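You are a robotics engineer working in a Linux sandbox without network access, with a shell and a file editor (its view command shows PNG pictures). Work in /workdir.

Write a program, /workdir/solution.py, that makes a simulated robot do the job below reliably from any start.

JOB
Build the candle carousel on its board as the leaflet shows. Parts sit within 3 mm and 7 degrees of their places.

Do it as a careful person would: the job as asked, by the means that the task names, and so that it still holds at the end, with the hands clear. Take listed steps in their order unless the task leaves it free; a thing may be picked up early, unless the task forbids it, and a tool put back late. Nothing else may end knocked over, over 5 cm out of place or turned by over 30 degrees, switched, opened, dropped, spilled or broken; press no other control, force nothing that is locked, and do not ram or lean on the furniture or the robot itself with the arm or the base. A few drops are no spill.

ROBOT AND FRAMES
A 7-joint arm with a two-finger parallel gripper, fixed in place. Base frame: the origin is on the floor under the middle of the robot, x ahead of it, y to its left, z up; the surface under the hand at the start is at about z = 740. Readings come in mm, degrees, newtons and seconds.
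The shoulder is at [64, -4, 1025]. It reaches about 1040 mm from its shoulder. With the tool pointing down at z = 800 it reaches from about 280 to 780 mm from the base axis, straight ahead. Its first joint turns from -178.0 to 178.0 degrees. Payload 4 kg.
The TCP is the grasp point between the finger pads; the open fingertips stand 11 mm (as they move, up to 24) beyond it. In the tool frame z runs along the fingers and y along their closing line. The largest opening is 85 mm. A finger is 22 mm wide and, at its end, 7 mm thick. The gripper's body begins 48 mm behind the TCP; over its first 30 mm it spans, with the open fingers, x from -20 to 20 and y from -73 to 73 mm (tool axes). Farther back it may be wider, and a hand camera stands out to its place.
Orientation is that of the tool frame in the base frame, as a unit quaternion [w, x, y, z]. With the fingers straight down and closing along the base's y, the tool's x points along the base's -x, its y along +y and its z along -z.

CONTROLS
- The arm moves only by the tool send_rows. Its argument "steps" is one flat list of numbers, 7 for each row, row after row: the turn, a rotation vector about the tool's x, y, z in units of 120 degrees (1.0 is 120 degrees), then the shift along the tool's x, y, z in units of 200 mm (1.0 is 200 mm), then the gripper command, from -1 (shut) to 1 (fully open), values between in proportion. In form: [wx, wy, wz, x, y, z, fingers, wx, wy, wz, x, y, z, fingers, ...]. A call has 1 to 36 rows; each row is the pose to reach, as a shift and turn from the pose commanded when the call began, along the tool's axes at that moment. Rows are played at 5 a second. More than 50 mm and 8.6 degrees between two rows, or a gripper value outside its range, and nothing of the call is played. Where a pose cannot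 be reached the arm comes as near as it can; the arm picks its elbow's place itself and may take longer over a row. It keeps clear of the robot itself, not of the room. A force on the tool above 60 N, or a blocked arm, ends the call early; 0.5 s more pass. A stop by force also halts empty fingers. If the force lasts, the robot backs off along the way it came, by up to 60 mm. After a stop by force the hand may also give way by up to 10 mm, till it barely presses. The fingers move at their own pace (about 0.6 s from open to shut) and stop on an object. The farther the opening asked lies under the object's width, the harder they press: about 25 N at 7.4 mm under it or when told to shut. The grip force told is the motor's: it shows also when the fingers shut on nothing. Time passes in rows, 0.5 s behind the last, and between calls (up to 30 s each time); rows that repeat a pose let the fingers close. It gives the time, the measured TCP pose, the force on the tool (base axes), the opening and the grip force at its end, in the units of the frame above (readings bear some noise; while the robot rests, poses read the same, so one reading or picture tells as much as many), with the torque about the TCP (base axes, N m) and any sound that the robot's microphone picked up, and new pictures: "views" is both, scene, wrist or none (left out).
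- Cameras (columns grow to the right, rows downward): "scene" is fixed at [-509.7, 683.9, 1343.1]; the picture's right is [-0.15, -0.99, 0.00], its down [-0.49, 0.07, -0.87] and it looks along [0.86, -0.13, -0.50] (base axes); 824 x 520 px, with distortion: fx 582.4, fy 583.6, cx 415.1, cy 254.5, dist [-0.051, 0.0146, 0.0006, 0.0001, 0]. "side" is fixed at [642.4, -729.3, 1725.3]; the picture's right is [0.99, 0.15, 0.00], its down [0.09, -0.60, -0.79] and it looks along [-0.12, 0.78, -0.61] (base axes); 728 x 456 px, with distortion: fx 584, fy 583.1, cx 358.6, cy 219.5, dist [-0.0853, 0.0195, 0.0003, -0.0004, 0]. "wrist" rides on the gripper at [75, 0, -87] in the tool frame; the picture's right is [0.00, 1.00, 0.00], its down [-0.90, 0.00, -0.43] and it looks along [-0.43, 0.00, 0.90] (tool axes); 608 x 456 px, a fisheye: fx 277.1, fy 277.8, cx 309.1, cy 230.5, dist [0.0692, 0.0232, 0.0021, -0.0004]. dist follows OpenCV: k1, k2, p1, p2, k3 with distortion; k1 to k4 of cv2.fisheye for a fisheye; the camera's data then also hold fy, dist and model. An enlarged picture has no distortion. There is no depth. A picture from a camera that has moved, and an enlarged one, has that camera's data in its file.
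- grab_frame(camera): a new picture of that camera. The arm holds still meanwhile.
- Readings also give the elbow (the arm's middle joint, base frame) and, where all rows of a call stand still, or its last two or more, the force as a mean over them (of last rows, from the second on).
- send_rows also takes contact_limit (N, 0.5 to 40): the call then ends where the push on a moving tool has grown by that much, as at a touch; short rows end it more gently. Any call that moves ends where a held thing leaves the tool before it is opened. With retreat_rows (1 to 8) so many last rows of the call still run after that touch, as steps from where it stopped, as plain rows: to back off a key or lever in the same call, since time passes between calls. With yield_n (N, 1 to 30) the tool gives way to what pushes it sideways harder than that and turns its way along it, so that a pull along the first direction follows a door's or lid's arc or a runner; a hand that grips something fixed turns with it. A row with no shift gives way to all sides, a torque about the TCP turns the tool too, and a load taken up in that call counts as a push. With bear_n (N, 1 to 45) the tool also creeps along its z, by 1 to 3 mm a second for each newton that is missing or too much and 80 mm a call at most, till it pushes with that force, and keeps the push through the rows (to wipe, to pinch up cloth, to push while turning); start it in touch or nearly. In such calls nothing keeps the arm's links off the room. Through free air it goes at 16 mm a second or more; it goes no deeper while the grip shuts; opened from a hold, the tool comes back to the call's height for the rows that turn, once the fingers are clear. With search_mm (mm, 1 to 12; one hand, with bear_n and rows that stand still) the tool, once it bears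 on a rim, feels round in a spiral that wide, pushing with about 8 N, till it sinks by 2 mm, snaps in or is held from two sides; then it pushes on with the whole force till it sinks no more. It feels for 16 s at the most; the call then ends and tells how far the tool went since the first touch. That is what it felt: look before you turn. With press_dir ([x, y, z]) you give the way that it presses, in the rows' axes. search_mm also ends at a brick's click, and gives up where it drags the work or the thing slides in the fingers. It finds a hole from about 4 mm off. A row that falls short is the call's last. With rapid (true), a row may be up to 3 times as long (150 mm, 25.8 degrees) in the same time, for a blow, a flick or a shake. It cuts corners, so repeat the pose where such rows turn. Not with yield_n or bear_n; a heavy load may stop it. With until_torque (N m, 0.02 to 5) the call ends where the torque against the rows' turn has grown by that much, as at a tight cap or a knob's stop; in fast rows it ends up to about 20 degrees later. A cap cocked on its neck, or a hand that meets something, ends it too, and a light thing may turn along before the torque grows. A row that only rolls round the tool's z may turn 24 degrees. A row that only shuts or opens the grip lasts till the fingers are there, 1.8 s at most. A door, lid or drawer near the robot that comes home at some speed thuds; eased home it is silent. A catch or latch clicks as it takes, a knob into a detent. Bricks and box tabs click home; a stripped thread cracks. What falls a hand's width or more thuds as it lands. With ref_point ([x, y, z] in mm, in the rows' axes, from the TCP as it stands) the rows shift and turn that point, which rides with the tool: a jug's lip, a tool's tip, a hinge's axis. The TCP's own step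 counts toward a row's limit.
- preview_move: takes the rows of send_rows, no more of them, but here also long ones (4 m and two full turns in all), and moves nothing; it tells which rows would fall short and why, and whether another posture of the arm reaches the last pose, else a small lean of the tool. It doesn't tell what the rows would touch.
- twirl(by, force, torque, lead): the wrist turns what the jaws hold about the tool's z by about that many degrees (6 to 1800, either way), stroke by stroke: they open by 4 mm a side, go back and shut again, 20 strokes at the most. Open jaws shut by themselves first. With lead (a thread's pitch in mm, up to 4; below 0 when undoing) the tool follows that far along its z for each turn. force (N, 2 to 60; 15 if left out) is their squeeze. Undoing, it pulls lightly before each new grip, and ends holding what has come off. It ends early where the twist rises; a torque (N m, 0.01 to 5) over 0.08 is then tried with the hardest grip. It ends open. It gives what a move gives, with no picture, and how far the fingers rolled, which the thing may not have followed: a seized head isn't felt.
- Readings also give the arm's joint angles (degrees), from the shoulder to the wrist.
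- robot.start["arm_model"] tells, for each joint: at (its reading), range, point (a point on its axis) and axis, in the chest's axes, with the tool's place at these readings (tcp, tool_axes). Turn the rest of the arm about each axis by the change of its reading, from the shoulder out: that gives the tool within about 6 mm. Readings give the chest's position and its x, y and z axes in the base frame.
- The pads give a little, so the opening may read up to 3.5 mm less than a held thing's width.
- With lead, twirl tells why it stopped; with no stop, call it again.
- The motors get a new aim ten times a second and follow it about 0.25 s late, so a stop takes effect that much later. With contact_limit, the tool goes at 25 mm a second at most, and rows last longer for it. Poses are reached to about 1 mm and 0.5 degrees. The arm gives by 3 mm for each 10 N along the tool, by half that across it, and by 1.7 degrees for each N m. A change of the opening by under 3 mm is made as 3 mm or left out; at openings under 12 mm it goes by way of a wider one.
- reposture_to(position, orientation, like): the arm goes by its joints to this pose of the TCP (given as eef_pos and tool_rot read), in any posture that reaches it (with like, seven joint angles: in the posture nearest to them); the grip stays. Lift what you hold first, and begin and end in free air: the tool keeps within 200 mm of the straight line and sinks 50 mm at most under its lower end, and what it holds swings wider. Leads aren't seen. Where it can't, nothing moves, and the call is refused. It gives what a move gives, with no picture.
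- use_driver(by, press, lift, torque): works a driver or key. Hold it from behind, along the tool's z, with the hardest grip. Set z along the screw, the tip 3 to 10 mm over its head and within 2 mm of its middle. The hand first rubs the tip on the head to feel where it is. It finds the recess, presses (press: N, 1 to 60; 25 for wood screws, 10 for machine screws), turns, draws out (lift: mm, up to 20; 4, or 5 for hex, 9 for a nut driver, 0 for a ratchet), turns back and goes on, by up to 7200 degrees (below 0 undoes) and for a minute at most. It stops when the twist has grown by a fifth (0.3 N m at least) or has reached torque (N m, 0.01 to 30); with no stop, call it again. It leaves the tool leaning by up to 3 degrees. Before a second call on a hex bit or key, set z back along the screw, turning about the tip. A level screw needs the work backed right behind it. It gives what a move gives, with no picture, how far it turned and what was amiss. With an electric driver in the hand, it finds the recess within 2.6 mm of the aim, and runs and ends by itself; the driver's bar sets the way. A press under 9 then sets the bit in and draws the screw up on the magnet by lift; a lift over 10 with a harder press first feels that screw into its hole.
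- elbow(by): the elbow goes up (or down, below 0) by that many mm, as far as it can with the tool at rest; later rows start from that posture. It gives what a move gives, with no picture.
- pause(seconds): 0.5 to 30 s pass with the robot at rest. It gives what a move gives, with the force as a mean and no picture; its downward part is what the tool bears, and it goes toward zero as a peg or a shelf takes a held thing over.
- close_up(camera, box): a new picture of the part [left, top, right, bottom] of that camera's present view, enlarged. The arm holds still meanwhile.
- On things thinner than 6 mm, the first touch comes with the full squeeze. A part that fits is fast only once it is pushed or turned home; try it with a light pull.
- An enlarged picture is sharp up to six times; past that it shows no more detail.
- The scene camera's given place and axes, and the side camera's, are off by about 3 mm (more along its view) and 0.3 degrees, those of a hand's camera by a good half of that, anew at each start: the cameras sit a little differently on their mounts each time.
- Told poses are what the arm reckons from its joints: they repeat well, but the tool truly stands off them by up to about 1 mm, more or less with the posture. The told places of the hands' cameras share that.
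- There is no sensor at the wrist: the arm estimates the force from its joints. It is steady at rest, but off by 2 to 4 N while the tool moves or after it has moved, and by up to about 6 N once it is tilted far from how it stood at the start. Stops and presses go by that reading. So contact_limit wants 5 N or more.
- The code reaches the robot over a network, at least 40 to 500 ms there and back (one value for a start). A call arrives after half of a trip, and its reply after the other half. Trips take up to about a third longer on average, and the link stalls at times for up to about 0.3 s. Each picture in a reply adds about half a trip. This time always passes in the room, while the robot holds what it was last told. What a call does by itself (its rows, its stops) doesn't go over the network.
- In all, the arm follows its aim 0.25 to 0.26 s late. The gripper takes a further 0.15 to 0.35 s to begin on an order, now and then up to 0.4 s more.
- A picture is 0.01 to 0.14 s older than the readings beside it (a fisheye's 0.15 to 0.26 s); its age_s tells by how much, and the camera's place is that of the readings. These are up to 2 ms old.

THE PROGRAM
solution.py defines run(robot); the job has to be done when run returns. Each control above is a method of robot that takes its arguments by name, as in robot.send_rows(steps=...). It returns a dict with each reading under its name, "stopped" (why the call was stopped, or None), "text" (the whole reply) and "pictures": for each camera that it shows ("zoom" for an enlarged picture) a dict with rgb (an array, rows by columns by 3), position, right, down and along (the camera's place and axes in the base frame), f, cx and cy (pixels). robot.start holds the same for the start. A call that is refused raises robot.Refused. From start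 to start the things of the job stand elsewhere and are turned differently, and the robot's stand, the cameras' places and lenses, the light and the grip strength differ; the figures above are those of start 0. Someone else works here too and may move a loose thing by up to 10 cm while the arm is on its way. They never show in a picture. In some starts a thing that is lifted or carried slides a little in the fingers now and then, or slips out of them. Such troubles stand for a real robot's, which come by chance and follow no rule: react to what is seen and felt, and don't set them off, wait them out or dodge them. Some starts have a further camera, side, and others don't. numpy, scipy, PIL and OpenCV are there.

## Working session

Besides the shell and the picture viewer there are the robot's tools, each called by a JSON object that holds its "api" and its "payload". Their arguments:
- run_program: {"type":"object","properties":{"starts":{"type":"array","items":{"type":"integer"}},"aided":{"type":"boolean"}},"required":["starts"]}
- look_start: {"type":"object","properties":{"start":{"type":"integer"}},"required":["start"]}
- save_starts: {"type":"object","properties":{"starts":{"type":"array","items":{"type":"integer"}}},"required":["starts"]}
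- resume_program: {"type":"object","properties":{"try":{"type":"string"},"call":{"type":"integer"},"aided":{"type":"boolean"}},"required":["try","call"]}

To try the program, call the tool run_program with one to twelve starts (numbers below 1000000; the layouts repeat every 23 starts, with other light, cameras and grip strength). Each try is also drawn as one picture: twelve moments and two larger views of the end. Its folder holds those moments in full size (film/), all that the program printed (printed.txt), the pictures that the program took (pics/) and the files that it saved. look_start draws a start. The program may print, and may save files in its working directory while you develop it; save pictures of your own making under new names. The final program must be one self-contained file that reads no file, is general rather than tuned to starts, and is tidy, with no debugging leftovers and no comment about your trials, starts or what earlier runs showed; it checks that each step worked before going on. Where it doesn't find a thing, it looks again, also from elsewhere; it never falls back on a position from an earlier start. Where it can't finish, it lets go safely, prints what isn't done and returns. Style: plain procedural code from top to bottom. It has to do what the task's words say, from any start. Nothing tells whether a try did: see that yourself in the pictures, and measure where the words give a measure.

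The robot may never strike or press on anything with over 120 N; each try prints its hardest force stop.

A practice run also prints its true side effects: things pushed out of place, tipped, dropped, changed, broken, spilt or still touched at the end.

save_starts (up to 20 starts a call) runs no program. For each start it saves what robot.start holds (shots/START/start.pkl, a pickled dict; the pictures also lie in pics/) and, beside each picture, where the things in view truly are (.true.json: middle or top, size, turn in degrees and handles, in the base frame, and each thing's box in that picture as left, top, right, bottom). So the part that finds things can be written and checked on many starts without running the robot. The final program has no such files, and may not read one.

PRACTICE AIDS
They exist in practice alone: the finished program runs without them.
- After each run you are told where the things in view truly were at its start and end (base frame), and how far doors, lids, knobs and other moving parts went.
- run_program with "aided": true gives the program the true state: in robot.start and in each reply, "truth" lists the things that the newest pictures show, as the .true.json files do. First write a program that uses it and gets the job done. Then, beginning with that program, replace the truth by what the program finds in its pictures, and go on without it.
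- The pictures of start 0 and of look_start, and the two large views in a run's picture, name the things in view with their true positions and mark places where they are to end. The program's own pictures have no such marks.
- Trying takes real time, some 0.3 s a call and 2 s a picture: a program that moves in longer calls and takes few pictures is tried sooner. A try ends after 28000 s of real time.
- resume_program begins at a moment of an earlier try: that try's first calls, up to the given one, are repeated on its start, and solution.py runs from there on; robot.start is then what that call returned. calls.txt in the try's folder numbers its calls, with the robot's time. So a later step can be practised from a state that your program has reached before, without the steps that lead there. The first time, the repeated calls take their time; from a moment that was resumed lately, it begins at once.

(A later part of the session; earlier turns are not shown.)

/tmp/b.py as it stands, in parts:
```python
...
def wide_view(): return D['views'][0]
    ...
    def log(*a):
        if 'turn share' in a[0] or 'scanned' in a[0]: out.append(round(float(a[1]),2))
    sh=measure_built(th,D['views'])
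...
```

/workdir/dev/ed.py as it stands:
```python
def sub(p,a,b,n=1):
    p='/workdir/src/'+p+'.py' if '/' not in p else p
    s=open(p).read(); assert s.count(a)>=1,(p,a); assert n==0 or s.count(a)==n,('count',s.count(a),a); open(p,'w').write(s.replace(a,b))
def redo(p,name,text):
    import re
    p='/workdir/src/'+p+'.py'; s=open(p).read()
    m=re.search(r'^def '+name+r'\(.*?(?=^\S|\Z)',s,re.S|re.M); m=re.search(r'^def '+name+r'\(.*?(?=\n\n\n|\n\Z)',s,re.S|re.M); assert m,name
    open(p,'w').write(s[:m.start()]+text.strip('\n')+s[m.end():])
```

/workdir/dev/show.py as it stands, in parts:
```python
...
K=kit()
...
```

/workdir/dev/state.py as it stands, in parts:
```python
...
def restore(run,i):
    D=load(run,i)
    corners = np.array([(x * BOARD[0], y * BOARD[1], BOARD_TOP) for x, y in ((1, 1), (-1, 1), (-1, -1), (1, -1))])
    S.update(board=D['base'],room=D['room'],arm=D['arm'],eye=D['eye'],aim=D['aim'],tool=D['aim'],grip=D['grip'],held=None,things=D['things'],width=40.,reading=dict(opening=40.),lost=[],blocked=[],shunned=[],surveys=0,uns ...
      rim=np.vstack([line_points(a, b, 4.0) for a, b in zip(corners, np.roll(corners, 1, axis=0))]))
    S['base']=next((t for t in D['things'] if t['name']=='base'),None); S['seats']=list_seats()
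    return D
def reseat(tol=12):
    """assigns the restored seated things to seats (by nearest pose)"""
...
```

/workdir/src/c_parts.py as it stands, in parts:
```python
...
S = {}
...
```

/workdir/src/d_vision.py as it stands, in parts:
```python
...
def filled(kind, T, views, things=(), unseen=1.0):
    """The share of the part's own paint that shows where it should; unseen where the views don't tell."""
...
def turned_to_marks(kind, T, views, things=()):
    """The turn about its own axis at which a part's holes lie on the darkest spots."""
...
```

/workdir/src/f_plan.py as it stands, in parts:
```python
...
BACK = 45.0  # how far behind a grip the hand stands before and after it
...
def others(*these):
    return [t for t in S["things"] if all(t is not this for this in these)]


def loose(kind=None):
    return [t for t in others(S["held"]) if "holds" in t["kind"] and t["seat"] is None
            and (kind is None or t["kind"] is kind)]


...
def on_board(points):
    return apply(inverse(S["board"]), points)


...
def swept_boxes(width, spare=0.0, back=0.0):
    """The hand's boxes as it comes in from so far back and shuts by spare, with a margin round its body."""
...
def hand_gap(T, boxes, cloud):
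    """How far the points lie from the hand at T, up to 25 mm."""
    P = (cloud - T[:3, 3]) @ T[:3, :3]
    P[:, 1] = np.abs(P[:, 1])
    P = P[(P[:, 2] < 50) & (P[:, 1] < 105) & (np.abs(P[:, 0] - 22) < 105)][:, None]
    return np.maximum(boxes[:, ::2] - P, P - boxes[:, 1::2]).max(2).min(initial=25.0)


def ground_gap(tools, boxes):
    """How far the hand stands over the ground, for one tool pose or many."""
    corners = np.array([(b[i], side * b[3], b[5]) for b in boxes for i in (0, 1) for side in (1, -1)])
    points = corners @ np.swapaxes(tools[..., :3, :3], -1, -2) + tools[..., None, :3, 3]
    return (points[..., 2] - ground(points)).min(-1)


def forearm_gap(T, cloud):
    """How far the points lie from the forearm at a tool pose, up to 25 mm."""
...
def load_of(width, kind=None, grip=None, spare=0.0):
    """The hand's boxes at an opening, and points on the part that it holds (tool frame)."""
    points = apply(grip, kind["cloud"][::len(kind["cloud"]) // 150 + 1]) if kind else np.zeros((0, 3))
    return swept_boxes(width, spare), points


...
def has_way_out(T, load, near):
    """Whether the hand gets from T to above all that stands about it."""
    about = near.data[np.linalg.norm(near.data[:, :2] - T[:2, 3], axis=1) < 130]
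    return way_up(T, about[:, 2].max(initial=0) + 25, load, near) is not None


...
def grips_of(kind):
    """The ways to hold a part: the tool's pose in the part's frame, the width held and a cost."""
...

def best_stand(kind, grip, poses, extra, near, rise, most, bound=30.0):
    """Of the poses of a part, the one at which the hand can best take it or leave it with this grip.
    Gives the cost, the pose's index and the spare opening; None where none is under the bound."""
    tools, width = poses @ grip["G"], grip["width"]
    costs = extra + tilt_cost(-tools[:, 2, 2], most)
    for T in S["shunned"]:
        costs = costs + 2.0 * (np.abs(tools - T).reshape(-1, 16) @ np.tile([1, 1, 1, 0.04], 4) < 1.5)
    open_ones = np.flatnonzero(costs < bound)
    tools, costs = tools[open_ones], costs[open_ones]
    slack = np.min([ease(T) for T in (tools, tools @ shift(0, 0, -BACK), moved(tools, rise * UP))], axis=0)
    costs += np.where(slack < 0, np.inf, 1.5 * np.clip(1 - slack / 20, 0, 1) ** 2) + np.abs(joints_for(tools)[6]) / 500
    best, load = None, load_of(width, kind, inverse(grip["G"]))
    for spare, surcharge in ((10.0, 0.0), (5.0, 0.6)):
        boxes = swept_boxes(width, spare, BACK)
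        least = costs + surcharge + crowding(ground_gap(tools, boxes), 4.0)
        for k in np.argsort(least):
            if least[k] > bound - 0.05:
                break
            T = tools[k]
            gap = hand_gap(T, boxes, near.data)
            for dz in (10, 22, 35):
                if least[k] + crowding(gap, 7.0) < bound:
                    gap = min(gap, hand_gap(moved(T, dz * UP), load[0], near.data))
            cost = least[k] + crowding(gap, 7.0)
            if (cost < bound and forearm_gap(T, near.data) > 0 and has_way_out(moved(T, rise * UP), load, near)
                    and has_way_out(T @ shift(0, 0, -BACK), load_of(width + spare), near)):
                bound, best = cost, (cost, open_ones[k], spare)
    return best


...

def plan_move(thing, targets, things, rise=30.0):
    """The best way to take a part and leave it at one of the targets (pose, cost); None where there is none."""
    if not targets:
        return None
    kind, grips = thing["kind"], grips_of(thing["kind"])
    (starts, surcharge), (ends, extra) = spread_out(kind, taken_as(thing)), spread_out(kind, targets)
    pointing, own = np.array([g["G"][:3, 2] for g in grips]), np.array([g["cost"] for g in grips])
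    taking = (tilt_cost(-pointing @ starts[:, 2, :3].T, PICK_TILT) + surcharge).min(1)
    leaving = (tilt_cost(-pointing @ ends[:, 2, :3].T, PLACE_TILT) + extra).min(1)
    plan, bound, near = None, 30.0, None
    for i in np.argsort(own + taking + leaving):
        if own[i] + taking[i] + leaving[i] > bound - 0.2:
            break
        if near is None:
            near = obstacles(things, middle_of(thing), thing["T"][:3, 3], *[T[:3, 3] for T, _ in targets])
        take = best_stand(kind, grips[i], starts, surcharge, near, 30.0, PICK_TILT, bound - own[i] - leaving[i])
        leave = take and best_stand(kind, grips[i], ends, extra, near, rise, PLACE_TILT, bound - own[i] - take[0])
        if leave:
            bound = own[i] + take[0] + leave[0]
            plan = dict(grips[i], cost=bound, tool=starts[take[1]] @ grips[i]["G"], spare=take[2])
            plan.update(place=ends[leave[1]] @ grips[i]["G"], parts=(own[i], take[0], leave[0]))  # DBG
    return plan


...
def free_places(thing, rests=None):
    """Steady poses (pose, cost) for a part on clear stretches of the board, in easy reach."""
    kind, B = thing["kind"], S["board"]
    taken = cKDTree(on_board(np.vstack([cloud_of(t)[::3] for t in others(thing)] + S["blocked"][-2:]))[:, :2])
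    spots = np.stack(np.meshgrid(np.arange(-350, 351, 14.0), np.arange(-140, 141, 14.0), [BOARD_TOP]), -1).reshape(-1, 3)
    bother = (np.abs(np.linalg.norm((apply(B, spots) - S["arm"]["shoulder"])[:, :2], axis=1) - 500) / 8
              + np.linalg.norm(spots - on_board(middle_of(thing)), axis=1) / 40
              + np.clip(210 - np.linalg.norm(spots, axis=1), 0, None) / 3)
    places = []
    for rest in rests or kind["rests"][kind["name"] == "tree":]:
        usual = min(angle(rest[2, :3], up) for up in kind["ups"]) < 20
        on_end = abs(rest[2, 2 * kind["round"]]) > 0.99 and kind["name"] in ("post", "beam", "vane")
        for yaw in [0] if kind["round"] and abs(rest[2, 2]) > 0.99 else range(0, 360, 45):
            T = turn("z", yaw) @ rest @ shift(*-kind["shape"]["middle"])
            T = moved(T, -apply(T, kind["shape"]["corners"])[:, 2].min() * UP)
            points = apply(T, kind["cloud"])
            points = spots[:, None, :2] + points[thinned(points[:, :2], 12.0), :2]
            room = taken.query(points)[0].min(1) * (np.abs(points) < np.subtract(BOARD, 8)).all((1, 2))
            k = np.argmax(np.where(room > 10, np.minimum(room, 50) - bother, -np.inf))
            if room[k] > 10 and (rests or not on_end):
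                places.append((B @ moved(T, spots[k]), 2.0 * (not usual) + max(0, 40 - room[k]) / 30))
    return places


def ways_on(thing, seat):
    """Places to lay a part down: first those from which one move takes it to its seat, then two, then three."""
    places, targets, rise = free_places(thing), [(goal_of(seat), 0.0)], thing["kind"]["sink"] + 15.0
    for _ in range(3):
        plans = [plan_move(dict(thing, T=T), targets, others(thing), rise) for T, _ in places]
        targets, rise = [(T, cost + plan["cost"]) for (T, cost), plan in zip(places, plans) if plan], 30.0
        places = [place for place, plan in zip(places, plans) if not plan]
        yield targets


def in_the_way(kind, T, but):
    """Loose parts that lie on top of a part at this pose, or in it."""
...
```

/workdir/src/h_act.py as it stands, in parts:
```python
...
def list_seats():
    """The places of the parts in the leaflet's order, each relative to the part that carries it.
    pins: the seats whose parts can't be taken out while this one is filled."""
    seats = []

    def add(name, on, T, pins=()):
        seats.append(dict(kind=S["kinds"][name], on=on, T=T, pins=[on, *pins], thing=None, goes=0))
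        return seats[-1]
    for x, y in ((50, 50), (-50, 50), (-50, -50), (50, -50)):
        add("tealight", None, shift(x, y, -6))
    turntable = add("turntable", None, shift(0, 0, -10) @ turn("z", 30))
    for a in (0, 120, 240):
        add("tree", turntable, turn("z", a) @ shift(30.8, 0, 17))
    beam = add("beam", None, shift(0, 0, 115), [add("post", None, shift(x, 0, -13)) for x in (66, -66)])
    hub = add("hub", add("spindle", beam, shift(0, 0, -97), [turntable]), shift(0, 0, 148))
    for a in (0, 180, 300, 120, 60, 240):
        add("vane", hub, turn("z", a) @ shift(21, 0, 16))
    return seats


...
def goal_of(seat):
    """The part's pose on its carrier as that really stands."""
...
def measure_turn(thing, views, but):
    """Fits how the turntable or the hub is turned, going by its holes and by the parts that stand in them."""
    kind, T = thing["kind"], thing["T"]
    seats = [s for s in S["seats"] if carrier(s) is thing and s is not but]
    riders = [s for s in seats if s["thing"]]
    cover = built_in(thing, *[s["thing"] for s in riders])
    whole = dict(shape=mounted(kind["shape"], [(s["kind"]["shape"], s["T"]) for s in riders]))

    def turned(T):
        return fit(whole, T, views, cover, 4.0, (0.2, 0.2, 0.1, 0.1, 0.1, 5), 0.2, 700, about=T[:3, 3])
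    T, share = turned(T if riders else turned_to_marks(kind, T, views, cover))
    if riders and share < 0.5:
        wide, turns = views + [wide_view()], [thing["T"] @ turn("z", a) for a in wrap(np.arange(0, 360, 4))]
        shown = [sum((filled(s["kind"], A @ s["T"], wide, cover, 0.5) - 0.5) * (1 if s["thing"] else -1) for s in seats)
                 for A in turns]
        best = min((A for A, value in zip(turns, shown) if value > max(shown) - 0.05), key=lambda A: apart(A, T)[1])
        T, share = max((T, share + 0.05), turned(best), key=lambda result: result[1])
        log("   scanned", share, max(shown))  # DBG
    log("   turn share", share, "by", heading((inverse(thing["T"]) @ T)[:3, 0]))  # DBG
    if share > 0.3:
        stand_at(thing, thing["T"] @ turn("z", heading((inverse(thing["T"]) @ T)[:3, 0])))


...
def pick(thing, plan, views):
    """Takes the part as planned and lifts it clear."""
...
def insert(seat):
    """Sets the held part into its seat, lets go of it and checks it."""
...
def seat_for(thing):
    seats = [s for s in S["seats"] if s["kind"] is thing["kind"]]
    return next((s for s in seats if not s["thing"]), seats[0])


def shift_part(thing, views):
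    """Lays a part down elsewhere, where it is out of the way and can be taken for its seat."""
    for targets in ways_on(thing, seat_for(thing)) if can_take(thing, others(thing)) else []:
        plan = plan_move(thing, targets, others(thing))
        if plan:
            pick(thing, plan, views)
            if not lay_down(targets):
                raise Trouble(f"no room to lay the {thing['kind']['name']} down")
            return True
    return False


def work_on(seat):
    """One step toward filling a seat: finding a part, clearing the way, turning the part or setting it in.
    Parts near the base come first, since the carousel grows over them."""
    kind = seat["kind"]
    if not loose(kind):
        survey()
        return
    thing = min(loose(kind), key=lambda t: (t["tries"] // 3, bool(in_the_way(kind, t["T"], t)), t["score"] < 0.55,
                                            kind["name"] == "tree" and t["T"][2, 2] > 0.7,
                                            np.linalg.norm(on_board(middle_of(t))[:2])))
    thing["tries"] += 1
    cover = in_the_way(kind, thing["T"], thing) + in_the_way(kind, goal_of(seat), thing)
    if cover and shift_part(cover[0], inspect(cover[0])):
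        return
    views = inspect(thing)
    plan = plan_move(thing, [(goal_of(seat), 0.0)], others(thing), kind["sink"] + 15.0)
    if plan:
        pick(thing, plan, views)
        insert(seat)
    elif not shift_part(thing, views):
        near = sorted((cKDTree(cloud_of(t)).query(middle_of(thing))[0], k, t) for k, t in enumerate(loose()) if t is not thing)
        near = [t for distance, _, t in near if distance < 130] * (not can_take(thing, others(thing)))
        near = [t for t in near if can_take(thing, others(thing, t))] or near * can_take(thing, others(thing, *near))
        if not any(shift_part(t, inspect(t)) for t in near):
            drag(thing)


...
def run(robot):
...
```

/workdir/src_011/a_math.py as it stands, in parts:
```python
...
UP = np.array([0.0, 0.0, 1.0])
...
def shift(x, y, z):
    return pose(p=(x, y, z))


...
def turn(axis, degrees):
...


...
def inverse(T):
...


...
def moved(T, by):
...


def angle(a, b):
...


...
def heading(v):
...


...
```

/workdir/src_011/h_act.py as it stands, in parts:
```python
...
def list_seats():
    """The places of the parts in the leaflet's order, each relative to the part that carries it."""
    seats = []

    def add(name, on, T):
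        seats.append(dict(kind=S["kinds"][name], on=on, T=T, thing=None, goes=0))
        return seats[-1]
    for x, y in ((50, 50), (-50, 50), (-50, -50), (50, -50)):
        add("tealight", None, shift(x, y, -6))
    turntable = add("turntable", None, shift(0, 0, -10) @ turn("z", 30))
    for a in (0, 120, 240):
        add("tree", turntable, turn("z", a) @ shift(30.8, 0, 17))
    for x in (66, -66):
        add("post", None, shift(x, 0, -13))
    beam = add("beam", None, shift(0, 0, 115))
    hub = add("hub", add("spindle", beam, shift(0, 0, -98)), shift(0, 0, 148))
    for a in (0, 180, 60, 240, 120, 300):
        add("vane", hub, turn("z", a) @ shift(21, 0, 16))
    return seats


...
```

```bash
cd /workdir && cat > /tmp/e.py <<'E'
exec(open('/workdir/dev/ed.py').read())
sub('f_plan','''kind["name"] in ("post", "beam", "vane")''','''kind["name"] in ("post", "beam")''')
sub('f_plan','''    open_ones = np.flatnonzero(costs < bound)
    tools, costs = tools[open_ones], costs[open_ones]
''','''    open_ones = np.flatnonzero(costs < bound)
    open_ones = open_ones[ground_gap(tools[open_ones], swept_boxes(width, 5.0)) > 0.8]
    if not len(open_ones):
        return None
    tools, costs = tools[open_ones], costs[open_ones]
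''')
sub('f_plan','''    corners = np.array([(b[i], side * b[3], b[5]) for b in boxes for i in (0, 1) for side in (1, -1)])
''','''    corners = np.vstack([boxes[:, [i, 3, 5]] * [1, side, 1] for i in (0, 1) for side in (1, -1)])
''')
E
python /tmp/e.py; cat > /tmp/c.py <<'E'
exec(open('/workdir/dev/state.py').read())
D=restore('011_start5',153); reseat()
def main():
  for th in loose():
    t0=time.time()
    for n,targets in enumerate(ways_on(th,seat_for(th))):
        p=plan_move(th,targets,others(th)); print('  ',n,len(targets),p and (p['cost'],p['parts'],(p['place']@inverse(p['G']))[2,:3],angle(p['tool'][:3,2],-UP),angle(p['place'][:3,2],-UP),p['G'][:3,3]),time.time()-t0)
        if p: break
grips_of(K['vane'])
import cProfile,pstats
cProfile.run('main()','/tmp/prof'); pstats.Stats('/tmp/prof').sort_stats('cumtime').print_stats(16)
E
python /tmp/c.py | sed 's/np.float64//g' | cut -c1-220
```

```text
   0 24 ((14.715318580499439), ((1.2642552123714175), (0.7815456770062883), (12.669517691121733)), array([ 1.,  0., -0.]), (37.447272993639814), (44.98766812381663), array([31.92, 20.49,  6.  ])) 44.9700493812561
   0 27 ((12.123366622689787), ((0.7915445863776495), (2.128684363891822), (9.203137672420315)), array([ 1., -0., -0.]), (29.869098094800137), (59.99788165727509), array([ 21.49,   0.  , -17.37])) 19.329964876174927
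Wed Dec 30 07:41:21 2026    /tmp/prof

         16165210 function calls (16165198 primitive calls) in 64.301 seconds

   Ordered by: cumulative time
   List reduced from 249 to 16 due to restriction <16>

   ncalls  tottime  percall  cumtime  percall filename:lineno(function)
        1    0.000    0.000   64.301   64.301 {built-in method builtins.exec}
        1    0.000    0.000   64.301   64.301 <string>:1(<module>)
        1    0.000    0.000   64.301   64.301 /tmp/c.py:3(main)
        4    0.002    0.001   61.665   15.416 f_plan:264(ways_on)
      146    0.161    0.001   60.450    0.414 f_plan:212(plan_move)
    19430    0.818    0.000   58.750    0.003 f_plan:164(best_stand)
     5630    0.700    0.000   32.655    0.006 f_plan:111(has_way_out)
     5630    0.259    0.000   31.024    0.006 f_plan:97(way_up)
     9604    0.022    0.000   24.976    0.003 {built-in method builtins.all}
    37194    0.075    0.000   24.954    0.001 f_plan:106(<genexpr>)
    36349    2.054    0.000   24.931    0.001 f_plan:89(room_at)
    53340   13.445    0.000   24.305    0.000 f_plan:59(hand_gap)
   588492   12.692    0.000   12.692    0.000 {method 'reduce' of 'numpy.ufunc' objects}
    58970    0.073    0.000   10.638    0.000 {method 'max' of 'numpy.ndarray' objects}
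    39176    1.885    0.000    7.689    0.000 f_plan:74(forearm_gap)
```

```bash
cd /workdir && cat > /tmp/e.py <<'E'
exec(open('/workdir/dev/ed.py').read())
sub('f_plan','def best_stand(kind, grip, poses, extra, near, rise, most, bound=30.0):','def best_stand(kind, grip, poses, extra, near, rise, most, bound=30.0, rough=False):')
sub('f_plan','''            if (cost < bound and forearm_gap(T, near.data) > 0 and has_way_out(moved(T, rise * UP), load, near)
                    and has_way_out(T @ shift(0, 0, -BACK), load_of(width + spare), near)):''','''            if cost < bound and (rough or forearm_gap(T, near.data) > 0 and has_way_out(moved(T, rise * UP), load, near)
                                 and has_way_out(T @ shift(0, 0, -BACK), load_of(width + spare), near)):''')
sub('f_plan','''def plan_move(thing, targets, things, rise=30.0):
    """The best way to take a part and leave it at one of the targets (pose, cost); None where there is none."""''','''def plan_move(thing, targets, things, rise=30.0, rough=False):
    """The best way to take a part and leave it at one of the targets (pose, cost); None where there is none.
    A rough plan is only nearly the best, and the ways to and fro aren't checked."""''')
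sub('f_plan','> bound - 0.2:','> (0.7 * bound if rough else bound - 0.2):')
sub('f_plan','PICK_TILT, bound - own[i] - leaving[i])','PICK_TILT, bound - own[i] - leaving[i], rough)')
sub('f_plan','PLACE_TILT, bound - own[i] - take[0])','PLACE_TILT, bound - own[i] - take[0], rough)')
sub('f_plan','targets, others(thing), rise) for T, _ in places]','targets, others(thing), rise, True) for T, _ in places]')
sub('f_plan','''    P = P[(P[:, 2] < 50) & (P[:, 1] < 105) & (np.abs(P[:, 0] - 22) < 105)][:, None]
    return np.maximum(boxes[:, ::2] - P, P - boxes[:, 1::2]).max(2).min(initial=25.0)''','''    x, y, z = P[(P[:, 2] < 50) & (P[:, 1] < 105) & (np.abs(P[:, 0] - 22) < 105)].T
    middle, half = (boxes[:, ::2] + boxes[:, 1::2]).T[..., None] / 2, (boxes[:, 1::2] - boxes[:, ::2]).T[..., None] / 2
    gaps = [np.abs(v - middle[k]) - half[k] for k, v in enumerate((x, y, z))]
    return np.maximum(np.maximum(gaps[0], gaps[1]), gaps[2]).min(initial=25.0)''')
E
python /tmp/e.py; cat > /tmp/c.py <<'E'
exec(open('/workdir/dev/state.py').read())
D=restore('011_start5',153); reseat()
def show(p): return p and (round(p['cost'],1),np.round(p['parts'],1),(p['place']@inverse(p['G']))[2,:3],round(angle(p['tool'][:3,2],-UP)),round(angle(p['place'][:3,2],-UP)),p['G'][:3,3],p['G'][:3,2],p['G'][:3,0],p['spare'])
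grips_of(K['vane'])
for th in loose():
    t0=time.time()
    for n,targets in enumerate(ways_on(th,seat_for(th))):
        p=plan_move(th,targets,others(th)); print('  ',n,len(targets),show(p),time.time()-t0)
        if p: break
    th['T']=p['place']@inverse(p['G']); print(on_board(th['T'][:3,3]))
    for s in S['seats'][-6:]:
        if not s['thing']: print('      then',show(plan_move(th,[(goal_of(s),0.)],others(th),29.)))
E
python /tmp/c.py | sed 's/np.float64//g; s/array//g; s/  */ /g' | cut -c1-220
```

```text
 0 24 ((14.7), ([ 1.3, 0.8, 12.7]), ([ 1., 0., -0.]), 37, 45, ([31.92, 20.49, 6. ]), ([-0.71, -0.71, 0. ]), ([ 0.71, -0.71, 0. ]), 10.0) 13.017494916915894
[-182. 113.29 -13. ]
 then ((9.4), ([0.9, 5.9, 2.6]), ([ 0.01, -0.01, 1. ]), 45, 45, ([23.24, 0. , 28.31]), ([-0.71, 0. , -0.71]), ([ 0.71, 0. , -0.71]), 10.0)
 then None
 0 27 ((12.1), ([0.8, 2.1, 9.2]), ([ 1., -0., -0.]), 30, 60, ([ 21.49, 0. , -17.37]), ([-0.5 , 0. , 0.87]), ([0.87, 0. , 0.5 ]), 10.0) 8.774690389633179
[-350.91 -42.91 -13. ]
 then ((4.9), ([0.9, 1.4, 2.6]), ([ 0.01, -0.01, 1. ]), 45, 45, ([23.24, 0. , 28.31]), ([-0.71, 0. , -0.71]), ([ 0.71, 0. , -0.71]), 10.0)
 then None
```

```bash
cd /workdir && cat > /tmp/e.py <<'E'
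exec(open('/workdir/dev/ed.py').read())
sub('h_act','(0, 180, 300, 120, 60, 240)','(0, 180, 60, 240, 120, 300)')
redo('h_act','seat_for','''
def free_seats(kind):
    return [seat for seat in S["seats"] if seat["kind"] is kind and not seat["thing"]]


def goals_for(kind):
    """The goals (pose, cost) of the free seats for a kind of part; the first comes cheapest."""
    return [(goal_of(seat), 2.0 * (k > 0)) for k, seat in enumerate(free_seats(kind))]
''')
sub('h_act','ways_on(thing, seat_for(thing))','ways_on(thing)')
sub('f_plan','def ways_on(thing, seat):','def ways_on(thing):')
sub('f_plan','[(goal_of(seat), 0.0)], thing["kind"]["sink"]','goals_for(thing["kind"]), thing["kind"]["sink"]')
sub('f_plan','tool=starts[take[1]] @ grips[i]["G"], spare=take[2])','tool=starts[take[1]] @ grips[i]["G"], spare=take[2],\n                        target=leave[1] * len(targets) // len(ends))')
sub('h_act','''    plan = plan_move(thing, [(goal_of(seat), 0.0)], others(thing), kind["sink"] + 15.0)
    if plan:
        pick(thing, plan, views)
        insert(seat)''','''    goals = [(T, cost + 30.0 * bool(cost and in_the_way(kind, T, thing))) for T, cost in goals_for(kind)]
    plan = plan_move(thing, goals, others(thing), kind["sink"] + 15.0)
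    if plan:
        pick(thing, plan, views)
        insert(free_seats(kind)[plan["target"]])''')
s=open('/workdir/src/h_act.py').read()
a=s.index('    T, share = turned(T if riders'); b=s.index('    log("   turn share"')
open('/workdir/src/h_act.py','w').write(s[:a]+'''    T, share = turned(T if riders else turned_to_marks(kind, T, views, cover))
    if riders and (share < 0.5 or S["unsure"]):
        wide, turns = views + [wide_view()] * (len(views) == 1), [T @ turn("z", a) for a in range(0, 360, 5)]
        shown = np.array([sum((filled(s["kind"], A @ s["T"], wide, cover, 0.5) - 0.5) * (1 if s["thing"] else -1)
                              for s in seats) for A in turns])
        log("   scanned", share, shown[0], shown.max(), shown.argmax() * 5, shown.round(1))  # DBG
        if shown.max() > shown[0] + 0.25:
            T, share = turned(turns[shown.argmax()])
'''+s[b:])
E
python /tmp/e.py; sed -i "s/out.append(round(float(a\[1\]),2))/out.append([np.round(x,2).tolist() for x in a[1:] if not isinstance(x,str)])/" /tmp/b.py;  python /tmp/b.py -25 011_start11 | cut -c13-
```

```text
109 hub 2 1 old yaw -7.0 new -25.0 [ -1.35   0.99 166.12] 0.68 [[0.15, 0.49, 1.04, 280, [0.5, 0.7, 0.8, 1.0, 0.8, 0.4, 0.0, 0.4, 0.2, 0.3, 0.6, 0.7, 0.3, 0.0, -0.0, -0.2, -0.1, 0.3, 0.8, 1.0, 1.0, 0.4, 0.7, 0.6, 0.1, -0.2, -0.4, -0.3, -0.3, -0.6, -0.2, -0.4, -0.3, 0.2, 0.0, 0.1, 0.5, 0.7, 0.8, 1.0, 0.8, 0.4, 0.0, 0.4, 0.2, 0.3, 0.6, 0.7, 0.3, 0.0, -0.0, -0.2, -0.1, 0.3, 0.8, 1.0, 1.0, 0.4, 0.7, 0.6, 0.1, -0.2, -0.4, -0.3, -0.3, -0.6, -0.2, -0.4, -0.3, 0.2, 0.0, 0.1]], [0.11, -80.47]] 3.0s
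121 hub 3 1 old yaw -21.8 new -25.0 [ -0.55   0.97 166.11] 0.67 [[0.15, 0.56, 0.92, 10, [0.6, 0.7, 0.9, 0.3, 0.5, 0.5, 0.1, 0.5, 0.3, 0.3, 0.5, 0.5, 0.2, 0.1, -0.2, -0.2, 0.0, 0.3, 0.7, 0.3, -0.1, -0.2, -0.1, -0.0, 0.3, 0.5, 0.2, 0.2, -0.0, -0.3, -0.7, -0.9, -0.6, -0.5, -0.6, -0.4, -0.1, 0.3, 0.5, 0.9, 0.7, 0.3, -0.1, 0.1, 0.2, -0.2, -0.1, -0.3, -0.6, -0.7, -0.9, -0.9, -0.7, -0.3, 0.1, 0.3, 0.0, 0.4, 0.2, -0.0, -0.5, -0.8, -0.5, -0.3, -0.5, -0.5, -0.1, -0.3, 0.2, 0.2, 0.1, 0.3]], [0.14, 13.13]] 2.8s
```

```bash
cd /workdir && cat > /tmp/e.py <<'E'
s=open('/workdir/src/h_act.py').read()
a=s.index('    if riders and (share < 0.5 or S["unsure"]):'); b=s.index('    log("   turn share"')
open('/workdir/src/h_act.py','w').write(s[:a]+'''    if riders and (share < 0.4 or (S["unsure"] and but is None)):
        best = max((turned(T @ turn("z", a)) for a in range(12, 360, 12)), key=lambda result: result[1])
        log("   scanned", share, best[1], heading((inverse(T) @ best[0])[:3, 0]))  # DBG
        T, share = best if best[1] > share + 0.06 else (T, share)
'''+s[b:])
E
python /tmp/e.py; for e in -25 60; do python /tmp/b.py $e 011_start11 011_start5| cut -c13-; done
cat > /tmp/c.py <<'E'
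exec(open('/workdir/dev/state.py').read())
for f in sorted(glob.glob('/workdir/runs/011_start[15]/keep/*seated*')):
    run,i=f.split('/')[3],int(f.split('/')[-1][:3]); D=restore(run,i)
    if len(D['views'])==3 and D['things'][-1]['name'] in('hub','vane'): print(run,i,D['things'][-1]['name'],sum(t['seated'] for t in D['things'] if t['name']=='vane'))
E
python /tmp/c.py
```

```text
109 hub 2 1 old yaw -7.0 new 0.0 [ -1.37   0.97 166.13] 0.91 [[0.15, 0.68, 24.0], [0.68, 25.0]] 1.4s
121 hub 3 1 old yaw -21.8 new 0.6 [ -0.54   0.99 166.12] 0.93 [[0.15, 0.67, 23.73], [0.67, 25.58]] 1.5s
1 turntable 2 1 old yaw 28.9 new 29.5 [ 0.06  0.36 -9.98] 0.97 [[0.17, 0.82, 18.03], [0.82, 24.46]] 1.9s
10 hub 3 1 old yaw 6.0 new -179.2 [ -0.14   1.18 166.08] 0.82 [[0.17, 0.71, -151.13], [0.71, -154.2]] 1.5s
18 hub 4 1 old yaw -56.3 new 0.7 [ -0.78   1.82 166.06] 0.9 [[0.11, 0.61, 23.68], [0.61, 25.7]] 1.6s
29 hub 4 1 old yaw -10.3 new -179.7 [ -1.17   2.06 166.05] 0.85 [[0.14, 0.39, -153.73], [0.39, -154.72]] 1.6s
34 hub 4 1 old yaw -10.7 new 1.1 [ -1.2    2.01 166.05] 0.9 [[0.16, 0.44, 25.42], [0.44, 26.1]] 1.4s
39 hub 4 1 old yaw -7.0 new 0.5 [ -1.19   7.82 166.03] 0.88 [[0.17, 0.34, 24.22], [0.34, 25.53]] 1.3s
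109 hub 2 1 old yaw -7.0 new 180.0 [ -1.38   0.97 166.12] 0.91 [[0.29, 0.7, 117.63], [0.7, 119.96]] 1.0s
121 hub 3 1 old yaw -21.8 new 60.7 [ -0.56   0.94 166.13] 0.7 [[0.63, 0.71]] 0.1s
1 turntable 2 1 old yaw 28.9 new 29.4 [ 0.07  0.35 -9.99] 0.97 [[0.18, 0.82, -60.03], [0.82, -60.59]] 1.6s
10 hub 3 1 old yaw 6.0 new 60.9 [ -0.15   1.26 166.06] 0.65 [[0.59, 0.95]] 0.1s
18 hub 4 1 old yaw -56.3 new -179.4 [ -0.8    1.84 166.07] 0.9 [[0.21, 0.57, 119.38], [0.57, 120.63]] 1.4s
29 hub 4 1 old yaw -10.3 new 61.7 [ -1.2    2.08 166.05] 0.47 [[0.38, 0.4, -61.04], [0.38, 1.68]] 1.4s
34 hub 4 1 old yaw -10.7 new -178.9 [ -1.22   2.01 166.08] 0.9 [[0.26, 0.44, 119.72], [0.44, 121.07]] 1.5s
39 hub 4 1 old yaw -7.0 new 60.0 [ -1.23   7.85 166.03] 0.58 [[0.3, 0.33, -62.66], [0.3, 3.15]] 1.5s
011_start1 146 hub 3
011_start1 147 vane 2
011_start1 148 vane 2
011_start1 149 vane 2
011_start5 124 vane 4
```

```bash
cd /workdir && ls && wc -l src/*.py
```

```text
__pycache__
build.py
dev
lib0.py
ls_truth.py
mont.py
pics
runs
shots
solution.py
src
src_011
start0
v
    87 src/a_math.py
   141 src/b_shape.py
   132 src/c_parts.py
   448 src/d_vision.py
   118 src/e_arm.py
   374 src/f_plan.py
   255 src/g_look.py
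   506 src/h_act.py
  2061 total
```

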